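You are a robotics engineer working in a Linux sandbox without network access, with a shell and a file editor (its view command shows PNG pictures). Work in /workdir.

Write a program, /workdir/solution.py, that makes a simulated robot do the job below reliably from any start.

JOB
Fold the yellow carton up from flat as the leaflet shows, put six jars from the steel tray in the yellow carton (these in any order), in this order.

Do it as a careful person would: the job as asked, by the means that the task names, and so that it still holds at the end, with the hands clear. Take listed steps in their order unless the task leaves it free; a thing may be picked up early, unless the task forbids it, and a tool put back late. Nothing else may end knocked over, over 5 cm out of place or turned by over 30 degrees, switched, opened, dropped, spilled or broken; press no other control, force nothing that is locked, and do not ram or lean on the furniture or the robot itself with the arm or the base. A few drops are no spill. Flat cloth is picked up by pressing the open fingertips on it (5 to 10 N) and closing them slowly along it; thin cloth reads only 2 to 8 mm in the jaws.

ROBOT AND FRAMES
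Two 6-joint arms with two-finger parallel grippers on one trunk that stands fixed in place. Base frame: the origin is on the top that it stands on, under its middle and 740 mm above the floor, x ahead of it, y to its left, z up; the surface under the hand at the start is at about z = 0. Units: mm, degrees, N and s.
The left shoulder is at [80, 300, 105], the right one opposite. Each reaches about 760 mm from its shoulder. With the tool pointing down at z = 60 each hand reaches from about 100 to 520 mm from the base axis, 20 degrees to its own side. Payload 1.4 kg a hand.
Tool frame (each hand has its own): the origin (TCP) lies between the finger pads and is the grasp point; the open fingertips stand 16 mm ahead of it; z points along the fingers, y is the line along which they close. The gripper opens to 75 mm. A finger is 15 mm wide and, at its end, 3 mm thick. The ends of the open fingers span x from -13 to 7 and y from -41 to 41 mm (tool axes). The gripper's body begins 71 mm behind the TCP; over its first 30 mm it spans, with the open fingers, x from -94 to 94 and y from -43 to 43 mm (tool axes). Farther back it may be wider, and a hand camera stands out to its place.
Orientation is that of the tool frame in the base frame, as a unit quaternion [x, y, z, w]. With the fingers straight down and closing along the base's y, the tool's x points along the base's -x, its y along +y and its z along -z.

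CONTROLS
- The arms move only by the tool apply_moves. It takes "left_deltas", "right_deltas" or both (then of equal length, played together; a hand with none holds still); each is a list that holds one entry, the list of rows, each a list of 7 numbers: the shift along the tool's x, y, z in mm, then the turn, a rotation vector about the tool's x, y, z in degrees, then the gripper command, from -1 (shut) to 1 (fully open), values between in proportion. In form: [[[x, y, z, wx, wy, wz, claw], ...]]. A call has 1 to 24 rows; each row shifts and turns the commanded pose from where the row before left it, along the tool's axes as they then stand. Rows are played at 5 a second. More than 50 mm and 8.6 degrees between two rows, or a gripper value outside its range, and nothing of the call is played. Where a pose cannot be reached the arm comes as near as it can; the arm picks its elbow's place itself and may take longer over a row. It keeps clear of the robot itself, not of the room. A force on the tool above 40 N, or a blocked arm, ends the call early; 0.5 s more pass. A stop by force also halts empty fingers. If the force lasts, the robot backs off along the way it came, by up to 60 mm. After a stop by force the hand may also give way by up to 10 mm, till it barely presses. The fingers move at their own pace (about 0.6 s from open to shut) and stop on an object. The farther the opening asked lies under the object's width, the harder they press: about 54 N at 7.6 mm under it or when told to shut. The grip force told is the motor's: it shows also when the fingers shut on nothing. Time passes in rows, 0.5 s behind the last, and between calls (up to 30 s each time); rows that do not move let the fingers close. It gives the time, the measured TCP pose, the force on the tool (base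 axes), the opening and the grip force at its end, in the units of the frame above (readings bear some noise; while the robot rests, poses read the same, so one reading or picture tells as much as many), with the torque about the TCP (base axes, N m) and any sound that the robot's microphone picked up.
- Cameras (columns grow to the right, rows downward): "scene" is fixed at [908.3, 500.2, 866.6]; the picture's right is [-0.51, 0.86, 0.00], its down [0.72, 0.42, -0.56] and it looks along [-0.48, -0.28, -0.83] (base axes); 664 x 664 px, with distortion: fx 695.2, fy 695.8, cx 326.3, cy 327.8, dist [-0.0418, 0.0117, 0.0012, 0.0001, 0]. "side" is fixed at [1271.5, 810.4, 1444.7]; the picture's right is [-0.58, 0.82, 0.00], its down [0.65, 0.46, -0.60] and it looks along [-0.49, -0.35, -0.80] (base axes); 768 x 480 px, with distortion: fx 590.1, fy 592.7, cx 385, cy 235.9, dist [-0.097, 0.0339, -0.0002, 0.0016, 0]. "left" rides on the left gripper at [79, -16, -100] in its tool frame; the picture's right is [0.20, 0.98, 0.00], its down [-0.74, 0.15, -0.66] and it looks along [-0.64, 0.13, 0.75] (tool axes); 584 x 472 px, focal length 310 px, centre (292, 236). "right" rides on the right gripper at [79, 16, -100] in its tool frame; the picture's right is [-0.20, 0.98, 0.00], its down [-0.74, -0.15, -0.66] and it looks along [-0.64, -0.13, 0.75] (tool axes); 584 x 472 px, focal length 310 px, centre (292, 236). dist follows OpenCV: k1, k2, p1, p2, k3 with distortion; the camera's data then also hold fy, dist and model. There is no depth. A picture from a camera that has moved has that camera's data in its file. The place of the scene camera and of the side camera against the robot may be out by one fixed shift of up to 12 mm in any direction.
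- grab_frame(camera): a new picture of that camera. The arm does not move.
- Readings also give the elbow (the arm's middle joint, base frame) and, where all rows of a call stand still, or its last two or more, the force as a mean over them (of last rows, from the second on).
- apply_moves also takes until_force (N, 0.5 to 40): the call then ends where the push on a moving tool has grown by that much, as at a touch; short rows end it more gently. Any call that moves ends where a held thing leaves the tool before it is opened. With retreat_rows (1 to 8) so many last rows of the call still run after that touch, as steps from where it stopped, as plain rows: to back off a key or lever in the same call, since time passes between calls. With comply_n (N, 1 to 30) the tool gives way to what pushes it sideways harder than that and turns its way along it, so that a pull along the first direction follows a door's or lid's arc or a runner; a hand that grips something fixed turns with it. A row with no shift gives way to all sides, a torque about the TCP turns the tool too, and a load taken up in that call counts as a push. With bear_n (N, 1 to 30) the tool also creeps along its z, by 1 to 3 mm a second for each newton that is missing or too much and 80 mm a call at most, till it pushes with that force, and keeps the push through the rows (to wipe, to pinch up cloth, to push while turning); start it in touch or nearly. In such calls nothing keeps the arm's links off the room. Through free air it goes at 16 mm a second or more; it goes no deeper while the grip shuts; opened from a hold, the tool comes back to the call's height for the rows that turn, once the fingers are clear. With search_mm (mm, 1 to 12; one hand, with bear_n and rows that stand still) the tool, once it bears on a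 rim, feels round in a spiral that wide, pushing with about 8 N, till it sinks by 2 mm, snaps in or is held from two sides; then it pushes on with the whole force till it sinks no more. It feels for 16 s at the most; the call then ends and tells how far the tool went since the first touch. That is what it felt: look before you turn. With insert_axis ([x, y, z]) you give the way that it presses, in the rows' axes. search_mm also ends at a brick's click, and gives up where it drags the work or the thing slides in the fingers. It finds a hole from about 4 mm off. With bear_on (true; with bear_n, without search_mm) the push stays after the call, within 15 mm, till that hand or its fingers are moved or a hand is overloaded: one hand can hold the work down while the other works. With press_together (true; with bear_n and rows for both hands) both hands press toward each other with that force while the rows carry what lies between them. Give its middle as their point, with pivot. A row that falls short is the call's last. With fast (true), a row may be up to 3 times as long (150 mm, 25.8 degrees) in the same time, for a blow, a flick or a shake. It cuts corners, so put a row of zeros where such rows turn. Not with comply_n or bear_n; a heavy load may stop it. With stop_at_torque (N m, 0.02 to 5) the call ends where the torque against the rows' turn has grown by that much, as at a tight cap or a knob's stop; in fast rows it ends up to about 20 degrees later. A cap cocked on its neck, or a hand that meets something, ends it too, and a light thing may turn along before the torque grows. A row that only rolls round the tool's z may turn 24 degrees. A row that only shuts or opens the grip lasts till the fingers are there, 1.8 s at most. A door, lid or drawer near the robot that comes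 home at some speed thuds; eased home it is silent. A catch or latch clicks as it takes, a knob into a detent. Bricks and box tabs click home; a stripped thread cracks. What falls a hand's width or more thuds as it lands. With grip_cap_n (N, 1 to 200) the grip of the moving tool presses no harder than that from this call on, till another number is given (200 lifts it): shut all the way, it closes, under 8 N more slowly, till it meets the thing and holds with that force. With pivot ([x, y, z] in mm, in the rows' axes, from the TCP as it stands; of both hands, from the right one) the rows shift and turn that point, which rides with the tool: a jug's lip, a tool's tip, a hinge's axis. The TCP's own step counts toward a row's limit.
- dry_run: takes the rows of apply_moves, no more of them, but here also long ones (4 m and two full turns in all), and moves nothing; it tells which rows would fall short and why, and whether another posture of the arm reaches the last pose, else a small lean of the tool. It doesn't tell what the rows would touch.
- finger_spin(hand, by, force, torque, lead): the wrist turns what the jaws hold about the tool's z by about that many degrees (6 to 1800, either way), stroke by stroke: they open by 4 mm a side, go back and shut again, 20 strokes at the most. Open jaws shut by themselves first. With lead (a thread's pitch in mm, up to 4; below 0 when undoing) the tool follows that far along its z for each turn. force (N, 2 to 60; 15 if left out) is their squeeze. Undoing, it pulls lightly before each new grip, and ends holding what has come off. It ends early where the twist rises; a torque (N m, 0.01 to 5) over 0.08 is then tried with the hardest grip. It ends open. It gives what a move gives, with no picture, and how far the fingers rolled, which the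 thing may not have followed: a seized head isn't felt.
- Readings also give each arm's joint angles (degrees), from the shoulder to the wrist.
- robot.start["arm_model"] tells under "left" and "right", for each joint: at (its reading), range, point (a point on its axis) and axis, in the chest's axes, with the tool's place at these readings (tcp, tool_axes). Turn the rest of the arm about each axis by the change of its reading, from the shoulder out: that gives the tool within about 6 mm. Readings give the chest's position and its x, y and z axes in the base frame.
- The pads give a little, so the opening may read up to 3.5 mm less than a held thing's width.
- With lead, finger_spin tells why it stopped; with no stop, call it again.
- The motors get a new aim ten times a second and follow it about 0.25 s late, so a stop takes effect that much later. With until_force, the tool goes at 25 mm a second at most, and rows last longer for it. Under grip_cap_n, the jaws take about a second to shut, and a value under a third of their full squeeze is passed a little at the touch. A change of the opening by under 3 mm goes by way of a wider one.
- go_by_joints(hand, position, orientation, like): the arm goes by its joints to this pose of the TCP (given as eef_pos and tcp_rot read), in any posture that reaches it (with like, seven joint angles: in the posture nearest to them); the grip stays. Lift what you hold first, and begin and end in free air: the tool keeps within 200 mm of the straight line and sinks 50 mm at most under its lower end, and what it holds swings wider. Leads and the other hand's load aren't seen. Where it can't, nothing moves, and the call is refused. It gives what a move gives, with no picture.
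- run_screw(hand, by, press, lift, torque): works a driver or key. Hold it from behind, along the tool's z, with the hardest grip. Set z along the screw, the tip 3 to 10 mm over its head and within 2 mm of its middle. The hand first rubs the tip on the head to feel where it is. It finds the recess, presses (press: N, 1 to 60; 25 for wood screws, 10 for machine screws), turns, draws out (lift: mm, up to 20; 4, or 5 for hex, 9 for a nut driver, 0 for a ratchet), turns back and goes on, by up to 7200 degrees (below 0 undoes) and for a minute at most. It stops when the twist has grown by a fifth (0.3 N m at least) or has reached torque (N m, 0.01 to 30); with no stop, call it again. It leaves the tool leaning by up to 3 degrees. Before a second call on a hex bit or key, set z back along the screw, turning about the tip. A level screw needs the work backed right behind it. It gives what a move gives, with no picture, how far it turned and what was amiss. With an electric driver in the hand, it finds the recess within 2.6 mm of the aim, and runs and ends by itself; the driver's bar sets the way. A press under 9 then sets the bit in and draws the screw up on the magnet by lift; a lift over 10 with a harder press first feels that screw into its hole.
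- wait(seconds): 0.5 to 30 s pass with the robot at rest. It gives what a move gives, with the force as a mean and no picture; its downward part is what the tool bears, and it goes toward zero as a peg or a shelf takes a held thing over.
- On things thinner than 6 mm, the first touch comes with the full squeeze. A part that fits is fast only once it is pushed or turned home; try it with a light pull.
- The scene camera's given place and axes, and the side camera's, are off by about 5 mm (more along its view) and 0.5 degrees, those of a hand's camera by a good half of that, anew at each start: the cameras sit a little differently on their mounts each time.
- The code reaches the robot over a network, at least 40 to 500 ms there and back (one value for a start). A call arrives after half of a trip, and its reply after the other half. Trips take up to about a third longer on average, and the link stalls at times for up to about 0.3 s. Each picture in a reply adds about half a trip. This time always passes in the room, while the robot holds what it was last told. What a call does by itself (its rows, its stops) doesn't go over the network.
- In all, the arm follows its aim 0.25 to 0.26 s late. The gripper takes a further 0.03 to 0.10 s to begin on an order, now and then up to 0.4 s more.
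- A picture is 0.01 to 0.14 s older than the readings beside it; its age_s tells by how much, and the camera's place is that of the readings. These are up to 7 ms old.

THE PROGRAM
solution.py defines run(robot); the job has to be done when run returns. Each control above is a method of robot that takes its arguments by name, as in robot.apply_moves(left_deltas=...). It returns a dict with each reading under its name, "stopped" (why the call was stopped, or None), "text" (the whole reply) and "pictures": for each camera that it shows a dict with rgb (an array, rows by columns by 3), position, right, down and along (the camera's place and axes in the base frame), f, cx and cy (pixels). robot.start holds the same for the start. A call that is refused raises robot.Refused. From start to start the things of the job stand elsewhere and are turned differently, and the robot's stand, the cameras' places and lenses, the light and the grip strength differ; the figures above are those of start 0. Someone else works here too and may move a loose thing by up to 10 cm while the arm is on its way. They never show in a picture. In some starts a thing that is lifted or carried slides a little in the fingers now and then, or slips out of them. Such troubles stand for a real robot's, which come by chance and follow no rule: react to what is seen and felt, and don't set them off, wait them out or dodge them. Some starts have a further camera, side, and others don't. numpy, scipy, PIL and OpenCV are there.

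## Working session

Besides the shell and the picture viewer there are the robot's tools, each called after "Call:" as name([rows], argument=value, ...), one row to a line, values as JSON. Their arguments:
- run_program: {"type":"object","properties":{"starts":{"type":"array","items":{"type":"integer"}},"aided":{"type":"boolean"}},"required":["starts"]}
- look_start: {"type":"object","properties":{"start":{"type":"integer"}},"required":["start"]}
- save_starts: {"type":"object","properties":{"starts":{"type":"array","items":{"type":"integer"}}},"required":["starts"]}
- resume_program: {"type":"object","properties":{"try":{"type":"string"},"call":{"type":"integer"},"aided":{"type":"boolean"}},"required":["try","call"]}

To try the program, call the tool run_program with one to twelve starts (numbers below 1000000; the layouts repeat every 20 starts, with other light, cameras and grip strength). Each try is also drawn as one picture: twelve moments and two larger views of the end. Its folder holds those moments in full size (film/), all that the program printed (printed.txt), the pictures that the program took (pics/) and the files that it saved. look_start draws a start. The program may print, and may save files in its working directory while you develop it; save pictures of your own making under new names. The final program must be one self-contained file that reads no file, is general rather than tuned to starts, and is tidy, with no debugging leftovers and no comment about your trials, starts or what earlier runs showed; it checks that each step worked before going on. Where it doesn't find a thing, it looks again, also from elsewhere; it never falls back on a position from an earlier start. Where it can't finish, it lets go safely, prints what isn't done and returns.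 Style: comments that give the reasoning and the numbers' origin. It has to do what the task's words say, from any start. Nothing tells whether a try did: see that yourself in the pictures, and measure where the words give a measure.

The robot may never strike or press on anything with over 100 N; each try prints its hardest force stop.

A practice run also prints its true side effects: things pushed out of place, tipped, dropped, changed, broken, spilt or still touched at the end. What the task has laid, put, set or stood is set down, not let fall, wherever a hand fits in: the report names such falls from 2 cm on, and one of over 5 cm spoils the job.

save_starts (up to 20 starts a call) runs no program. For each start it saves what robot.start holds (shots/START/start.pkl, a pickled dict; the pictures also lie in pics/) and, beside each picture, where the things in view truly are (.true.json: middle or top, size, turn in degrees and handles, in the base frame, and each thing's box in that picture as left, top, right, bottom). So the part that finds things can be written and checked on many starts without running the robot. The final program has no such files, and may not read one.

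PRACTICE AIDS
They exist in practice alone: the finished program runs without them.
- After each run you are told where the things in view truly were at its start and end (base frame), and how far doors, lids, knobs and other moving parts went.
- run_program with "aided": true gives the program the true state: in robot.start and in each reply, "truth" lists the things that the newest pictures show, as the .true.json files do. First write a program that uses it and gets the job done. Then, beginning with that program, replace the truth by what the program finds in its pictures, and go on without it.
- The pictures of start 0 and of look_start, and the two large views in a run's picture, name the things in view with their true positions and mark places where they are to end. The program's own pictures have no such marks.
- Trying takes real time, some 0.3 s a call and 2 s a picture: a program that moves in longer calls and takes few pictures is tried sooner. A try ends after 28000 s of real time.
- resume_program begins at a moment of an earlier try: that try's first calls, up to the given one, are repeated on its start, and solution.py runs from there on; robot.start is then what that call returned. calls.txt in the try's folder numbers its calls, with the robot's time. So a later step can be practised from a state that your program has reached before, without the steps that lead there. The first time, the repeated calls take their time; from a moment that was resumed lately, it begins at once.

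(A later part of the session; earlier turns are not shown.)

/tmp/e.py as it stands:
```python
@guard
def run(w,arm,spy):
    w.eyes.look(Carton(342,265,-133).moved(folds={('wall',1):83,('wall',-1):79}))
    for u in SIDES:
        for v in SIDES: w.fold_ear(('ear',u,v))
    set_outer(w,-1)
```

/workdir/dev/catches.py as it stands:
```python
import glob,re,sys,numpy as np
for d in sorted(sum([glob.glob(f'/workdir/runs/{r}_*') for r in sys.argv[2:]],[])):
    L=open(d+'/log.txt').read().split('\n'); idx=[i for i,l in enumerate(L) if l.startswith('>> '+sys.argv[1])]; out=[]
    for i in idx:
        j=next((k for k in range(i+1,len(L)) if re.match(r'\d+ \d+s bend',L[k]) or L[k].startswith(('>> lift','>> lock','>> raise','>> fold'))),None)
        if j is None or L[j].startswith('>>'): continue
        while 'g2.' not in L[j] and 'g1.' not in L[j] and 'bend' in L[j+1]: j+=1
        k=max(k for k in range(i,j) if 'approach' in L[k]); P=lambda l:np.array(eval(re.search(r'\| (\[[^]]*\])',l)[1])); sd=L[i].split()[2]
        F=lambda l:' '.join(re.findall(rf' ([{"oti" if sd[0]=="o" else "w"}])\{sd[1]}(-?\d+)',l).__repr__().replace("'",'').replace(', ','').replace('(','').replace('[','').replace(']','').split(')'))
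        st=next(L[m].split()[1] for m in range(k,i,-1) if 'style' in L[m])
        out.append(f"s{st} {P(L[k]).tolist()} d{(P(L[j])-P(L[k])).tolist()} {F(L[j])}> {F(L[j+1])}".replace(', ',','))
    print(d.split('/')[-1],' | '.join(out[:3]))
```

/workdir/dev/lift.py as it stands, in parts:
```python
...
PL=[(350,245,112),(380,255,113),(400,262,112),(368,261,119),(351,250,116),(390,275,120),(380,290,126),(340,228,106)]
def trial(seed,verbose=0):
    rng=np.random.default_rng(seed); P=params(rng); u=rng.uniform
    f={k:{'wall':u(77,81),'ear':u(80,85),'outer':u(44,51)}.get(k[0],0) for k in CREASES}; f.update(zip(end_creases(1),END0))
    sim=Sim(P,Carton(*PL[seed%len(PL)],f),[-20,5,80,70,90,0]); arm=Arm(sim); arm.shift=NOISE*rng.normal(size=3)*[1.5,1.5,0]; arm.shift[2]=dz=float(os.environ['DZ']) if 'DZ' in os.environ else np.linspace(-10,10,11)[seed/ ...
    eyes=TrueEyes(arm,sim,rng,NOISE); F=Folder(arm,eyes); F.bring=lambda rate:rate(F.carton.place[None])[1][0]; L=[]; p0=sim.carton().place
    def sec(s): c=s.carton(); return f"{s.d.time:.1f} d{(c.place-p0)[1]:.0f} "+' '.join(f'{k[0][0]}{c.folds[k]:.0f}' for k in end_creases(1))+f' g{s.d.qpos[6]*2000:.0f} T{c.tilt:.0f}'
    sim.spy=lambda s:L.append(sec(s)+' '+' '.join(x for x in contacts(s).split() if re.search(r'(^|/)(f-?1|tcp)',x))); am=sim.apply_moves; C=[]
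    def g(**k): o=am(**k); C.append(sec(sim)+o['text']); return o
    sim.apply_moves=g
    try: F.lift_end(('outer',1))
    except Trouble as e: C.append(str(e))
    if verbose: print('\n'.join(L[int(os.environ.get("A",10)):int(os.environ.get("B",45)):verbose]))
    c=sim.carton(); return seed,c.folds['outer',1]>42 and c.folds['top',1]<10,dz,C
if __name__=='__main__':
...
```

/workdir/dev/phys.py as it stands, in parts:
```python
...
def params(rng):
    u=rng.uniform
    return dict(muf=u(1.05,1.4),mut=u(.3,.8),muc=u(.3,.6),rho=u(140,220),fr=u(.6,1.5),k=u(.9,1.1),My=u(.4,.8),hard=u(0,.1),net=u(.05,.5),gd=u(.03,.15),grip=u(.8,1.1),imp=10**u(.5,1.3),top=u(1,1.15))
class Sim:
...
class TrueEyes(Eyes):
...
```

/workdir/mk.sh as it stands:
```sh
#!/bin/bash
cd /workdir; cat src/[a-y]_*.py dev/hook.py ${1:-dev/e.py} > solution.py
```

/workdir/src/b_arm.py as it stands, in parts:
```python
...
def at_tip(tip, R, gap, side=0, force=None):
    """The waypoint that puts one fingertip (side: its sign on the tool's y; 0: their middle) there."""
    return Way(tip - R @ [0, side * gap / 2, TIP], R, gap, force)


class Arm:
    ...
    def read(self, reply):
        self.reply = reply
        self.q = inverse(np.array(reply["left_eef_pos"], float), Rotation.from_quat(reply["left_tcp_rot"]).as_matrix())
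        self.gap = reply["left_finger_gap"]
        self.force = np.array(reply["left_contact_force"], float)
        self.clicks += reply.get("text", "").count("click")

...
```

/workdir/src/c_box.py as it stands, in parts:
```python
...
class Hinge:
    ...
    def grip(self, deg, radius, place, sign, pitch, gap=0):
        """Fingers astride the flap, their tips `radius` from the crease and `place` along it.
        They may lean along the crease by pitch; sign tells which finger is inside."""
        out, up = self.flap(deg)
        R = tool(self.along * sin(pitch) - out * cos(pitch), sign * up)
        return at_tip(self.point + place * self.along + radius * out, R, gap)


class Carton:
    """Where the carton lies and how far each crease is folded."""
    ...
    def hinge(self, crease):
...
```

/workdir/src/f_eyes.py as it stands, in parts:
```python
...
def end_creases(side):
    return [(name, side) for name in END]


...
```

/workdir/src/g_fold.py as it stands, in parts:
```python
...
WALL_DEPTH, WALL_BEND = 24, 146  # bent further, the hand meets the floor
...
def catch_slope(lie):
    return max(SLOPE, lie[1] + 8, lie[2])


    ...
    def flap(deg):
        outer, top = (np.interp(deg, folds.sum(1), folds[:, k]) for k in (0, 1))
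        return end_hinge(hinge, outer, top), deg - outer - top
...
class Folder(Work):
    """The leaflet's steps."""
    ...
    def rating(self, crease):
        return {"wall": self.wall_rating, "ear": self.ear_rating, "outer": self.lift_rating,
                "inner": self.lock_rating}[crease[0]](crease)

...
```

```bash
cd /workdir && python3 dev/catches.py lift_end 029 | cut -c1-220; for s in 1 6 12 8; do R=029 ./L $s 0 9999 150 | grep -A9 '^>> lift_end' | grep -v 'see\|carry' | grep 'bend\|approach' | head -8; echo; done
```

```text
029_start1 s12 [321,253,-85] d[-1,-8,-1] o55 > o49  | s10 [354,252,114] d[3,5,0] o34 > o92 
029_start11 
029_start12 s11 [343,285,-67] d[9,-16,0] o37 t19 > o31 t16  | s12 [351,269,-67] d[3,-2,0] o40 t5 > o92 t5  | s10 [367,253,120] d[0,8,1] o34 > o92 
029_start2 s11 [360,270,-68] d[-3,-2,-2] o34 > o92 
029_start4 
029_start5 
029_start6 s10 [377,271,-61] d[-3,7,-1] o35 > o92  | s10 [351,240,112] d[0,7,0] o34 > o92 
029_start8 s10 [368,261,-61] d[0,3,0] o34 > o93  | s9 [324,228,104] d[5,-18,-1] o12 t14 i10 > o13 t69 i9  | s8 [360,233,105] d[9,-25,0] t38 > o9 t74 i10 
94 218s approach [290,493,104] e[-1,-2,-1] f[-2,-6,0] g75.1 | [321,253,-85] w+79 w-77 e-+85 e--86
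96 222s bend [297,427,37] e[0,-1,0] f[0,2,0] g3.6 | [318,244,-86] z3 T1 w+79 w-77 e-+84 e--85 o-27 t-8
97 225s bend [304,372,63] e[3,-3,2] f[2,2,2] g3.3 | [320,242,-86] z3 T1 w+78 w-77 e-+90 e--90 o-90 t-6
98 229s bend [304,372,63] e[3,-3,2] f[2,0,2] g3.0 | [320,242,-86] T1 w+78 w-77 e-+90 e--90 o-90 t-5
99 231s bend [299,410,53] e[1,-3,0] f[-2,-5,-1] g2.9 | [320,245,-86] w+78 w-77 e-+85 e--86 o-55
102 240s approach [422,253,87] e[1,0,2] f[3,0,2] g43.9 | [320,245,-86] w+78 w-77 e++82 e-+85 o-49

87 223s approach [403,312,86] e[-2,0,2] f[-4,-1,-1] g44.0 | [301,298,-81] w+81 w-77 e++83 e+-82 e-+85 e--84
93 237s approach [261,485,104] e[0,1,0] f[1,-2,1] g74.8 | [377,271,-61] w+81 w-77 e-+85 e--84
101 263s approach [278,226,82] e[-2,0,-3] f[1,-1,3] g44.5 | [373,276,-62] w+80 w-77 e+-80 e--84 o-51

86 207s approach [377,297,87] e[-1,0,4] f[-5,0,-1] g44.3 | [266,284,-81] w+82 w-82 e++84 e+-79 e-+85 e--82
92 220s approach [261,507,108] e[0,0,3] f[2,0,2] g75.2 | [343,285,-67] w+82 w-82 e-+85 e--82
100 239s approach [268,485,106] e[-1,0,2] f[1,-2,1] g38.8 | [351,269,-67] w+82 w-81 e-+85 e--82 o-31 t-16
102 243s bend [294,420,43] e[0,-3,1] f[0,2,1] g2.6 | [354,267,-67] z3 w+82 w-81 e-+85 e--82 o-40 t-5
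103 245s bend [313,375,63] e[0,-3,1] f[-2,2,0] g2.6 | [353,263,-67] z3 T1 w+81 w-80 e-+103 e--101 o-92 t-5
104 250s bend [313,375,63] e[0,-3,2] f[-1,1,0] g2.6 | [353,263,-67] z3 T1 w+81 w-80 e-+103 e--101 o-92 t-5
105 252s bend [299,412,53] e[0,-1,0] f[0,-1,-1] g2.6 | [353,268,-67] w+81 w-80 e-+86 e--82 o-55 t-4
108 261s approach [457,303,87] e[-3,-1,4] f[-8,0,-2] g44.3 | [353,268,-67] w+81 w-80 e++84 e-+86 o-50 t-12

86 199s approach [392,294,88] e[0,1,3] f[4,0,2] g44.0 | [283,263,-72] w+80 w-80 e++80 e-+85 e--85
92 211s approach [261,472,106] e[0,-1,2] f[2,-2,0] g74.8 | [368,261,-61] w+80 w-80 e-+85 e--85
100 234s approach [285,213,84] e[-2,1,0] f[1,2,0] g43.7 | [368,264,-61] w+80 w-79 e+-79 e--85 o-51
106 249s approach [273,464,106] e[-2,1,1] f[1,1,1] g74.8 | [324,228,104] w+79 w-79 e++79 e+-79
114 271s approach [239,173,85] e[1,1,1] f[1,0,2] g44.0 | [329,199,104] w+79 w-79 e++78 e-+85 o-48
120 282s approach [303,465,106] e[-1,1,1] f[3,4,1] g38.2 | [360,233,105] w+79 w-79 e++78 e+-78 t+39
128 304s approach [277,165,85] e[0,0,0] f[2,0,2] g44.1 | [367,197,106] w+79 w-79 e++78 e-+84 o-47
134 316s approach [317,463,105] e[0,0,1] f[-2,-5,0] g38.2 | [373,232,105] w+79 w-79 e++78 e+-78 t+41
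```

```bash
cd /workdir && grep -n -A22 '^def catch_ways' src_old2/g_fold.py; grep -n 'catch_ways' src_old2/g_fold.py; grep -n -A16 'def bend(' src_old2/g_fold.py
```

```text
18:def catch_ways(hinge, length, depth, start, place, sign, pitch):
19-    """Takes a flap, folded by start, that overhangs the table: in from outside with one finger beneath it,
20-    then up and shut together, so that its edge stays where it first lay on that finger."""
21-    slope = max(SLOPE, start + 8)
22-    out, up = hinge.flap(slope)
23-    held = hinge.grip(slope, length - depth, place, sign, pitch)
24-
25-    def lifted(deg, spare=0):
26-        edge = hinge.point + place * hinge.along + length * hinge.flap(deg)[0]
27-        gap = min(75, CARD + depth * sin(slope - deg) / cos(slope - deg) + spare)
28-        return at_tip(edge - depth * out - up * CARD / 2, held.R, gap, -sign)
29-
30-    beyond, above = hinge.flap(start)
31-    under = lifted(start, 26).but(-9 * above)
32-    shut = [lifted(deg) for deg in np.linspace(start, slope - 8, 4)]
33-    return [under.but(beyond * (depth * cos(slope - start) + 12)), under, shut[0]] + shut + [held] * 2
34-
35-
36-def bend_ways(flap, start, end, radius, place, sign, pitch, step=8):
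37-    """Swings a pinched panel. flap(deg) gives its crease and that crease's fold when the panel slopes by deg."""
38-    return [hinge.grip(fold, radius, place, sign, pitch).but(2 * Z) for hinge, fold in map(flap, span(start, end, step))]
39-
40-
18:def catch_ways(hinge, length, depth, start, place, sign, pitch):
305:            return (catch_ways(hinge, length, depth, start, *style)[:2] +
331:        ways = catch_ways(hinge, length, depth, start, *style)
326:    def bend(self, crease, styles, length, depth, bend, hold, rest):
327-        """Takes a flap at the table's edge, bends it past where it is to stay, and leads it back.
328-        Gives the fold that it should be left with."""
329-        style = styles[self.bring(self.rating(crease))]
330-        arm, hinge, start = self.arm, self.carton.hinge(crease), max(0, self.carton.folds[crease])
331-        ways = catch_ways(hinge, length, depth, start, *style)
332-        arm.play(self.approach(ways[0], 0) + self.carton.ways(arm.line(ways[0], ways[1], 12) + ways[2:]))
333-        if not (self.holds() and self.play(bend_ways(plain(hinge), max(SLOPE, start + 8), bend, length - depth, *style))):
334-            return start
335-        arm.wait(hold)  # a crease that is held gives in further
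336-        self.play(bend_ways(plain(hinge), bend, rest + 6, length - depth, *style))
337-        return rest
338-
339-    # ------------------------------------------------------------ leaflet 2: the long walls
340-
341-    def wall_rating(self, wall):
342-        swept = np.vstack([self.carton.moved(folds={wall: deg}).rim() for deg in (15, 90, WALL_BEND)])
```

```bash
cd /workdir && cat > /tmp/old.py <<'P'
def catch_ways(hinge, length, depth, lie, place, sign, pitch):
    (chord,start,_),slope=lie,catch_slope(lie)
    out, up = hinge.flap(slope)
    held = hinge.grip(slope, length - depth, place, sign, pitch)
    def lifted(deg, spare=0):
        edge = hinge.point + place * hinge.along + length * hinge.flap(deg)[0]
        gap = min(75, CARD + depth * sin(slope - deg) / cos(slope - deg) + spare)
        return at_tip(edge - depth * out - up * CARD / 2, held.R, gap, -sign)
    beyond, above = hinge.flap(start)
    under = lifted(start, 26).but(-9 * above)
    shut = [lifted(deg) for deg in np.linspace(start, slope - 8, 4)]
    return [under.but(beyond * (depth * cos(slope - start) + 12)), under, shut[0]] + shut + [held] * 2
P
X=/tmp/old.py python3 dev/lift.py 0:88
```

```text
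-10.0 0 / 8 d-12 o18 t16! | d-14 o16 t18! | d-12 o15 t18! | d-11 o21 t13! | d-16 o16 t18! | d-15 o19 t16! | d-11 o16 t18! | d-13 o25 t10!
-8.0 4 / 8 d-9 o26 t10! | d-9 o32 t4 | d-11 o23 t13! | d-8 o34 t3 | d-7 o33 t4 | d-14 o18 t17! | d-10 o14 t19! | d-6 o35 t2
-6.0 7 / 8 d-6 o33 t4 | d-8 o32 t4 | d-4 o36 t1 | d-7 o33 t4 | d-3 o37 t0 | d-5 o36 t1 | d-13 o19 t16! | d-4 o36 t1
-4.0 8 / 8 d-4 o36 t1 | d-7 o35 t1 | d-5 o37 t0 | d-2 o37 t1 | d-6 o34 t3 | d-4 o36 t1 | d-3 o37 t1 | d-2 o37 t0
-2.0 8 / 8 d-4 o37 t0 | d-5 o36 t0 | d-1 o37 t0 | d-3 o37 t0 | d2 o36 t0 | d-7 o36 t0 | d-4 o36 t2 | d-2 o37 t0
0.0 8 / 8 d-5 o37 t0 | d-7 o36 t1 | d-3 o37 t0 | d-3 o37 t0 | d4 o37 t0 | d-4 o37 t1 | d-6 o36 t0 | d-6 o36 t1
2.0 7 / 8 d-9 o35 t2 | d-13 o25 t12! | d-8 o36 t1 | d-8 o36 t1 | d-1 o36 t1 | d-0 o36 t0 | d-2 o37 t0 | d-8 o36 t1
4.0 4 / 8 d-8 o34 t3 | d-12 o18 t19! | d-13 o21 t17! | d-9 o34 t3 | d-19 o12 t12! | d-6 o32 t5 | d-14 o35 t3! | d-8 o35 t2
6.0 0 / 8 d-28 o9 t9! | d-21 o11 t10! | d-22 o12 t12! | d-24 o14 t17! | d-26 o13 t23! | d-22 o11 t10! | d-21 o11 t11! | d-18 o14 t22!
8.0 0 / 8 d-39 o-0 t7! | d-30 o9 t9! | d-24 o10 t8! | d-38 o2 t9! | d-34 o10 t10! | d-30 o8 t9! | d-25 o10 t9! | d-33 o3 t8!
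10.0 0 / 8 d-51 o-8 t7! | d-42 o1 t8! | d-31 o8 t9! | d-52 o-6 t7! | d-45 o2 t10! | d-34 o4 t9! | d-47 o-1 t9! | d-33 o3 t9!
```

```bash
cd /workdir && cat > /tmp/v.py <<'P'
UN,HI,SP,NR,PRE=eval(os.environ['V'])
def catch_ways(hinge, length, depth, lie, place, sign, pitch):
    (chord, start, _), slope = lie, catch_slope(lie)
    out, up = hinge.flap(slope)
    held = hinge.grip(slope, length - depth, place, sign, pitch)
    def lifted(deg, spare=0):
        edge = hinge.point + place * hinge.along + np.interp(deg, (start, slope), (chord, length)) * hinge.flap(deg)[0]
        gap = min(75, CARD + depth * sin(slope - deg) / cos(slope - deg) + spare)
        return at_tip(edge - depth * out - up * CARD / 2, held.R, gap, -sign)
    beyond, above = hinge.flap(start)
    under = lifted(start, 26).but(-UN * above)
    outside = under.but(beyond * (depth * cos(slope - start) + 12) + above * HI * (depth - WALL_DEPTH))
    rising = [lifted(deg, SP * depth) for deg in np.linspace(start, slope - 8, NR)]
    return [outside, under] + [lifted(start, 26)]*PRE + [lifted(start+3,26)]*PRE + rising[PRE:] + [held] * 2
P
for v in "(9,.3,0,4,0)" "(9,.3,0,4,1)" "(10,.3,0.1,6,1)" "(11,.3,0.2,8,1)"; do echo $v; V=$v X=/tmp/v.py python3 dev/lift.py 0:80 | cut -d' ' -f1,2 | tr '\n' ';'; echo; done
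```

```text
(9,.3,0,4,0)
-10.0 1;-8.0 4;-6.0 8;-4.0 8;-2.0 8;0.0 8;2.0 8;4.0 6;6.0 4;8.0 1;
(9,.3,0,4,1)
-10.0 3;-8.0 6;-6.0 8;-4.0 6;-2.0 7;0.0 8;2.0 8;4.0 8;6.0 5;8.0 1;
(10,.3,0.1,6,1)
-10.0 3;-8.0 6;-6.0 6;-4.0 3;-2.0 4;0.0 6;2.0 8;4.0 5;6.0 1;8.0 0;
(11,.3,0.2,8,1)
-10.0 3;-8.0 4;-6.0 5;-4.0 3;-2.0 4;0.0 6;2.0 8;4.0 0;6.0 0;8.0 0;
```

```bash
cd /workdir && python3 - <<'P'
s=open('src/g_fold.py').read()
a=s.index('def catch_ways'); b=s.index('def bend_ways')
s=s[:a]+'''def catch_ways(hinge, length, depth, lie, place, sign, pitch):
    """Takes a flap that overhangs the table: in from outside with one finger beneath it, then up and shut
    together, so that its edge stays where it first lay on that finger. A long flap leaves the open jaws
    little play, so they come in on a slant that keeps the upper finger off it till the last."""
    (chord, start, _), slope = lie, catch_slope(lie)
    out, up = hinge.flap(slope)
    held = hinge.grip(slope, length - depth, place, sign, pitch)

    def lifted(deg, spare=0):
        edge = hinge.point + place * hinge.along + np.interp(deg, (start, slope), (chord, length)) * hinge.flap(deg)[0]
        gap = min(75, CARD + depth * sin(slope - deg) / cos(slope - deg) + spare)
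        return at_tip(edge - depth * out - up * CARD / 2, held.R, gap, -sign)

    beyond, above = hinge.flap(start)
    under = lifted(start, 26).but(-9 * above)
    outside = under.but(beyond * (depth * cos(slope - start) + 12) + above * 0.3 * (depth - WALL_DEPTH))
    rising = [lifted(deg) for deg in np.linspace(start, slope - 8, 4)]
    return [outside, under, rising[0]] + rising + [held] * 2


'''+s[b:]
open('src/g_fold.py','w').write(s)
P
python3 dev/lift.py 0:88 | cut -d' ' -f1,2 | tr '\n' ';'; echo; for e in "(25,12,0)" "(0,35,0)" "(30,0,0)"; do END=$e python3 dev/lift.py 16:56 | cut -c1-150; done
```

```text
-10.0 0;-8.0 4;-6.0 6;-4.0 8;-2.0 8;0.0 8;2.0 8;4.0 6;6.0 3;8.0 2;10.0 0;
-6.0 0 / 8 -! | -! | -! | -! | -! | -! | -! | -!
-4.0 0 / 8 -! | -! | -! | -! | -! | -! | -! | -!
-2.0 0 / 8 -! | -! | -! | -! | -! | -! | -! | -!
0.0 0 / 8 -! | -! | -! | -! | -! | -! | -! | -!
2.0 0 / 8 -! | -! | -! | -! | -! | -! | -! | -!
-6.0 0 / 8 -! | -! | -! | d-9 o22 t18! | -! | d-5 o33 t5! | d-9 o22 t19! | -!
-4.0 0 / 8 -! | -! | -! | d-1 o37 t1! | -! | -! | d-4 o29 t12! | -!
-2.0 0 / 8 -! | -! | -! | d-2 o36 t1! | d-2 o36 t1! | d-4 o36 t1! | d-5 o25 t17! | -!
0.0 0 / 8 -! | -! | -! | d-0 o37 t1! | d-2 o37 t0! | d-2 o35 t4! | d-3 o36 t1! | -!
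2.0 0 / 8 -! | -! | -! | d0 o36 t1! | d-0 o36 t2! | d-3 o36 t1! | d-1 o37 t1! | -!
-6.0 0 / 8 -! | -! | -! | -! | -! | -! | -! | -!
-4.0 0 / 8 -! | -! | -! | -! | -! | -! | -! | -!
-2.0 0 / 8 -! | -! | -! | -! | -! | -! | -! | -!
0.0 1 / 8 -! | -! | -! | -! | -! | -! | d1 o37 t0 | -!
2.0 0 / 8 -! | -! | -! | -! | -! | -! | -! | -!
```

```bash
cd /workdir && python3 - <<'P'
s=open('dev/lift.py').read()
s=s.replace("def trial(seed","""def goodplaces():
    rng=np.random.default_rng(0); f={k:{'wall':79,'ear':82,'outer':48}.get(k[0],0) for k in CREASES}; f.update(zip(end_creases(1),END0))
    sim=Sim(params(rng),Carton(*PL[0],f),[-20,5,80,70,90,0]); arm=Arm(sim); F=Folder(arm,TrueEyes(arm,sim,rng,0)); pl=PLACES.reshape(-1,3); c=F.rating(('outer',1))(pl)[0]
    print('good',(c<350).sum(),(c<100).sum(),c.min().round()); g=pl[np.argsort(c)[:30]]; return g[rng.choice(30,8,replace=False)]
if 'END' in os.environ: PL=goodplaces(); print(PL.tolist())
def trial(seed""")
s=s.replace("c.folds['top',1]<10,dz","c.folds['top',1]<10+END0[1],dz")
open('dev/lift.py','w').write(s)
P
for e in "(25,12,0)" "(0,35,0)" "(30,0,0)" "(10,12,10)"; do END=$e python3 dev/lift.py 16:48 | cut -c1-180; done
```

```text
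good 8 0 150.0
[[380.0, 310.0, 135.0], [380.0, 250.0, 127.5], [410.0, 250.0, 120.0], [370.0, 280.0, 127.5], [380.0, 320.0, 135.0], [380.0, 300.0, 135.0], [400.0, 240.0, 120.0], [390.0, 250.0, 127
-6.0 6 / 8 d-1 o37 t2 | d-3 o37 t1 | d-0 o37 t1 | d-2 o39 t1 | d-1 o38 t1 | -! | d-2 o37 t1 | -!
-4.0 6 / 8 d-1 o37 t1 | d-2 o37 t1 | d-2 o37 t0 | -! | d-4 o38 t5! | d-1 o37 t1 | d1 o37 t0 | d-1 o37 t0
-2.0 7 / 8 d-1 o37 t0 | d-1 o37 t0 | -! | d0 o37 t0 | d-0 o38 t0 | d-1 o37 t0 | d-0 o39 t1 | d1 o37 t0
0.0 8 / 8 d0 o37 t0 | d0 o38 t0 | d-1 o37 t0 | d1 o37 t0 | d0 o40 t0 | d1 o38 t0 | d-1 o37 t0 | d1 o37 t0
good 42 6 27.0
[[370.0, 290.0, 127.5], [390.0, 270.0, 127.5], [380.0, 260.0, 120.0], [380.0, 300.0, 127.5], [370.0, 240.0, 120.0], [400.0, 280.0, 127.5], [400.0, 260.0, 120.0], [360.0, 250.0, 120
-6.0 5 / 8 d-9 o12 t26! | d-5 o31 t7 | d-5 o33 t6 | d-8 o22 t18! | d-3 o36 t1 | d-5 o32 t7 | d-9 o22 t19! | d-4 o35 t2
-4.0 7 / 8 d-4 o32 t6 | d-5 o30 t10 | d-5 o36 t1 | d-1 o37 t1 | d-9 o17 t23! | d-4 o33 t5 | d-5 o29 t13 | d-4 o31 t9
-2.0 7 / 8 d-2 o36 t2 | d-4 o35 t2 | d-5 o29 t13 | d-2 o36 t1 | d-2 o36 t1 | d-4 o36 t1 | d-5 o25 t18! | d-1 o37 t1
0.0 8 / 8 d-2 o36 t1 | d-2 o37 t1 | d-3 o34 t5 | d-0 o37 t1 | d-2 o37 t1 | d-2 o33 t7 | d-4 o36 t1 | d-0 o37 t1
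good 9 0 167.0
[[380.0, 310.0, 135.0], [390.0, 250.0, 120.0], [410.0, 250.0, 120.0], [390.0, 290.0, 127.5], [400.0, 250.0, 127.5], [370.0, 240.0, 120.0], [400.0, 240.0, 120.0], [380.0, 280.0, 127
-6.0 5 / 8 d-0 o37 t0 | -! | d0 o37 t0 | -! | d-1 o37 t0 | d-1 o37 t0 | d-1 o37 t0 | -!
-4.0 5 / 8 d0 o37 t0 | -! | d-1 o37 t0 | -! | -! | d1 o37 t0 | d2 o37 t0 | d0 o37 t0
-2.0 7 / 8 d0 o37 t0 | d0 o37 t0 | d1 o37 t0 | d1 o37 t0 | -! | d-0 o37 t0 | d1 o37 t0 | d2 o37 t0
0.0 7 / 8 d1 o37 t0 | d2 o37 t0 | d0 o37 t0 | d3 o37 t0 | -! | d2 o37 t0 | d0 o37 t0 | d2 o37 t0
good 31 1 98.0
[[400.0, 270.0, 127.5], [360.0, 240.0, 120.0], [400.0, 280.0, 127.5], [380.0, 270.0, 127.5], [410.0, 260.0, 120.0], [390.0, 300.0, 127.5], [380.0, 250.0, 120.0], [390.0, 270.0, 127
-6.0 7 / 8 d-3 o35 t2 | d-3 o36 t1 | -! | d-3 o36 t1 | d-2 o37 t0 | d-1 o36 t0 | d-3 o36 t1 | d-2 o37 t1
-4.0 6 / 8 -! | d-3 o36 t1 | d-3 o36 t0 | d-0 o37 t1 | -! | d-1 o36 t1 | d1 o37 t0 | d-1 o37 t1
-2.0 8 / 8 d-2 o36 t0 | d-1 o36 t0 | d-0 o37 t1 | d-1 o37 t0 | d-0 o36 t0 | d-2 o36 t0 | d-1 o35 t3 | d0 o37 t0
0.0 8 / 8 d0 o37 t0 | d-0 o37 t0 | d-2 o37 t0 | d0 o37 t0 | d-1 o37 t0 | d-0 o37 t0 | d-1 o36 t0 | d0 o37 t0
```

```bash
cd /workdir && ./mk.sh && (NOISE=4 python3 dev/mock.py 0:10 > /tmp/m1.txt 2>&1 & NOISE=4 python3 dev/mock.py 10:20 > /tmp/m2.txt 2>&1; wait); cat /tmp/m1.txt /tmp/m2.txt
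```

```text
Still running in the background as job /tmp/bash_jobs.1000/aa8f7f763e58 (pid 9370).
```

```bash
cat /tmp/m1.txt /tmp/m2.txt
```

```text
0 427s cpu69 wPPPwCeeCeelClCkCkCCT 20 20 30 35 40 45R ok
1 422s cpu64 wPwCeeCeelClCkCkCCT 15 15 25 25 45 45RR ok
2 417s cpu74 wPwCeeCeelClCkCkCCT 20 20 30 35 40 50R ok
3 422s cpu103 wPPwCeeCeelClCkCkCCT 20 25 30 35 40 45R ok
4 410s cpu70 wPPwCeeCeelClCkCkCT 25 25 30 40 40 45R ok
5 414s cpu58 wPPwCeeCeelClCkCkCT 25 25 25 45 45 45R ok
6 399s cpu60 wPwCeeCeelClCkCkCT 25 25 30 45 45 55R ok
7 402s cpu61 wPwCeeCeelClCkCkCT 20 25 30 40 40 50R ok
8 402s cpu60 wPwCeeCeelClCkCkCT 25 25 30 45 45 50R ok
9 425s cpu60 wPwCeeCeelClCkCkCCT 20 25 30 40 40 50R ok
10 402s cpu56 wPwCeeCeelClCkCkCT 25 25 25 40 45 50R ok
11 435s cpu65 wPPwCeeCeelClCkCkCCT 15 15 25 30 45 45RR ok
12 402s cpu68 wPwCeeCeelClCkCkCT 20 25 30 40 40 45R ok
13 416s cpu95 wPwCeeCeelClCkCkCCT 20 25 25 35 40 50R ok
14 419s cpu73 wPwCeeeCelClCkCkCCT 20 25 30 35 40 45R ok
15 395s cpu53 wPwCeeCeelClCkCkCT 20 20 30 35 40 50R ok
16 402s cpu62 wPwCeeCeelClCkCkCT 25 25 30 45 45 50R ok
17 397s cpu57 wPwCeeCeelClCkCkCT 25 25 30 40 40 50R ok
18 401s cpu59 wPwCeeCeelClCkCkCT 25 25 30 45 45 45R ok
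19 490s cpu80 wPwCeeCeelClCkCkCTTT 20 25 30 35 40 50RRRRRR ok
```

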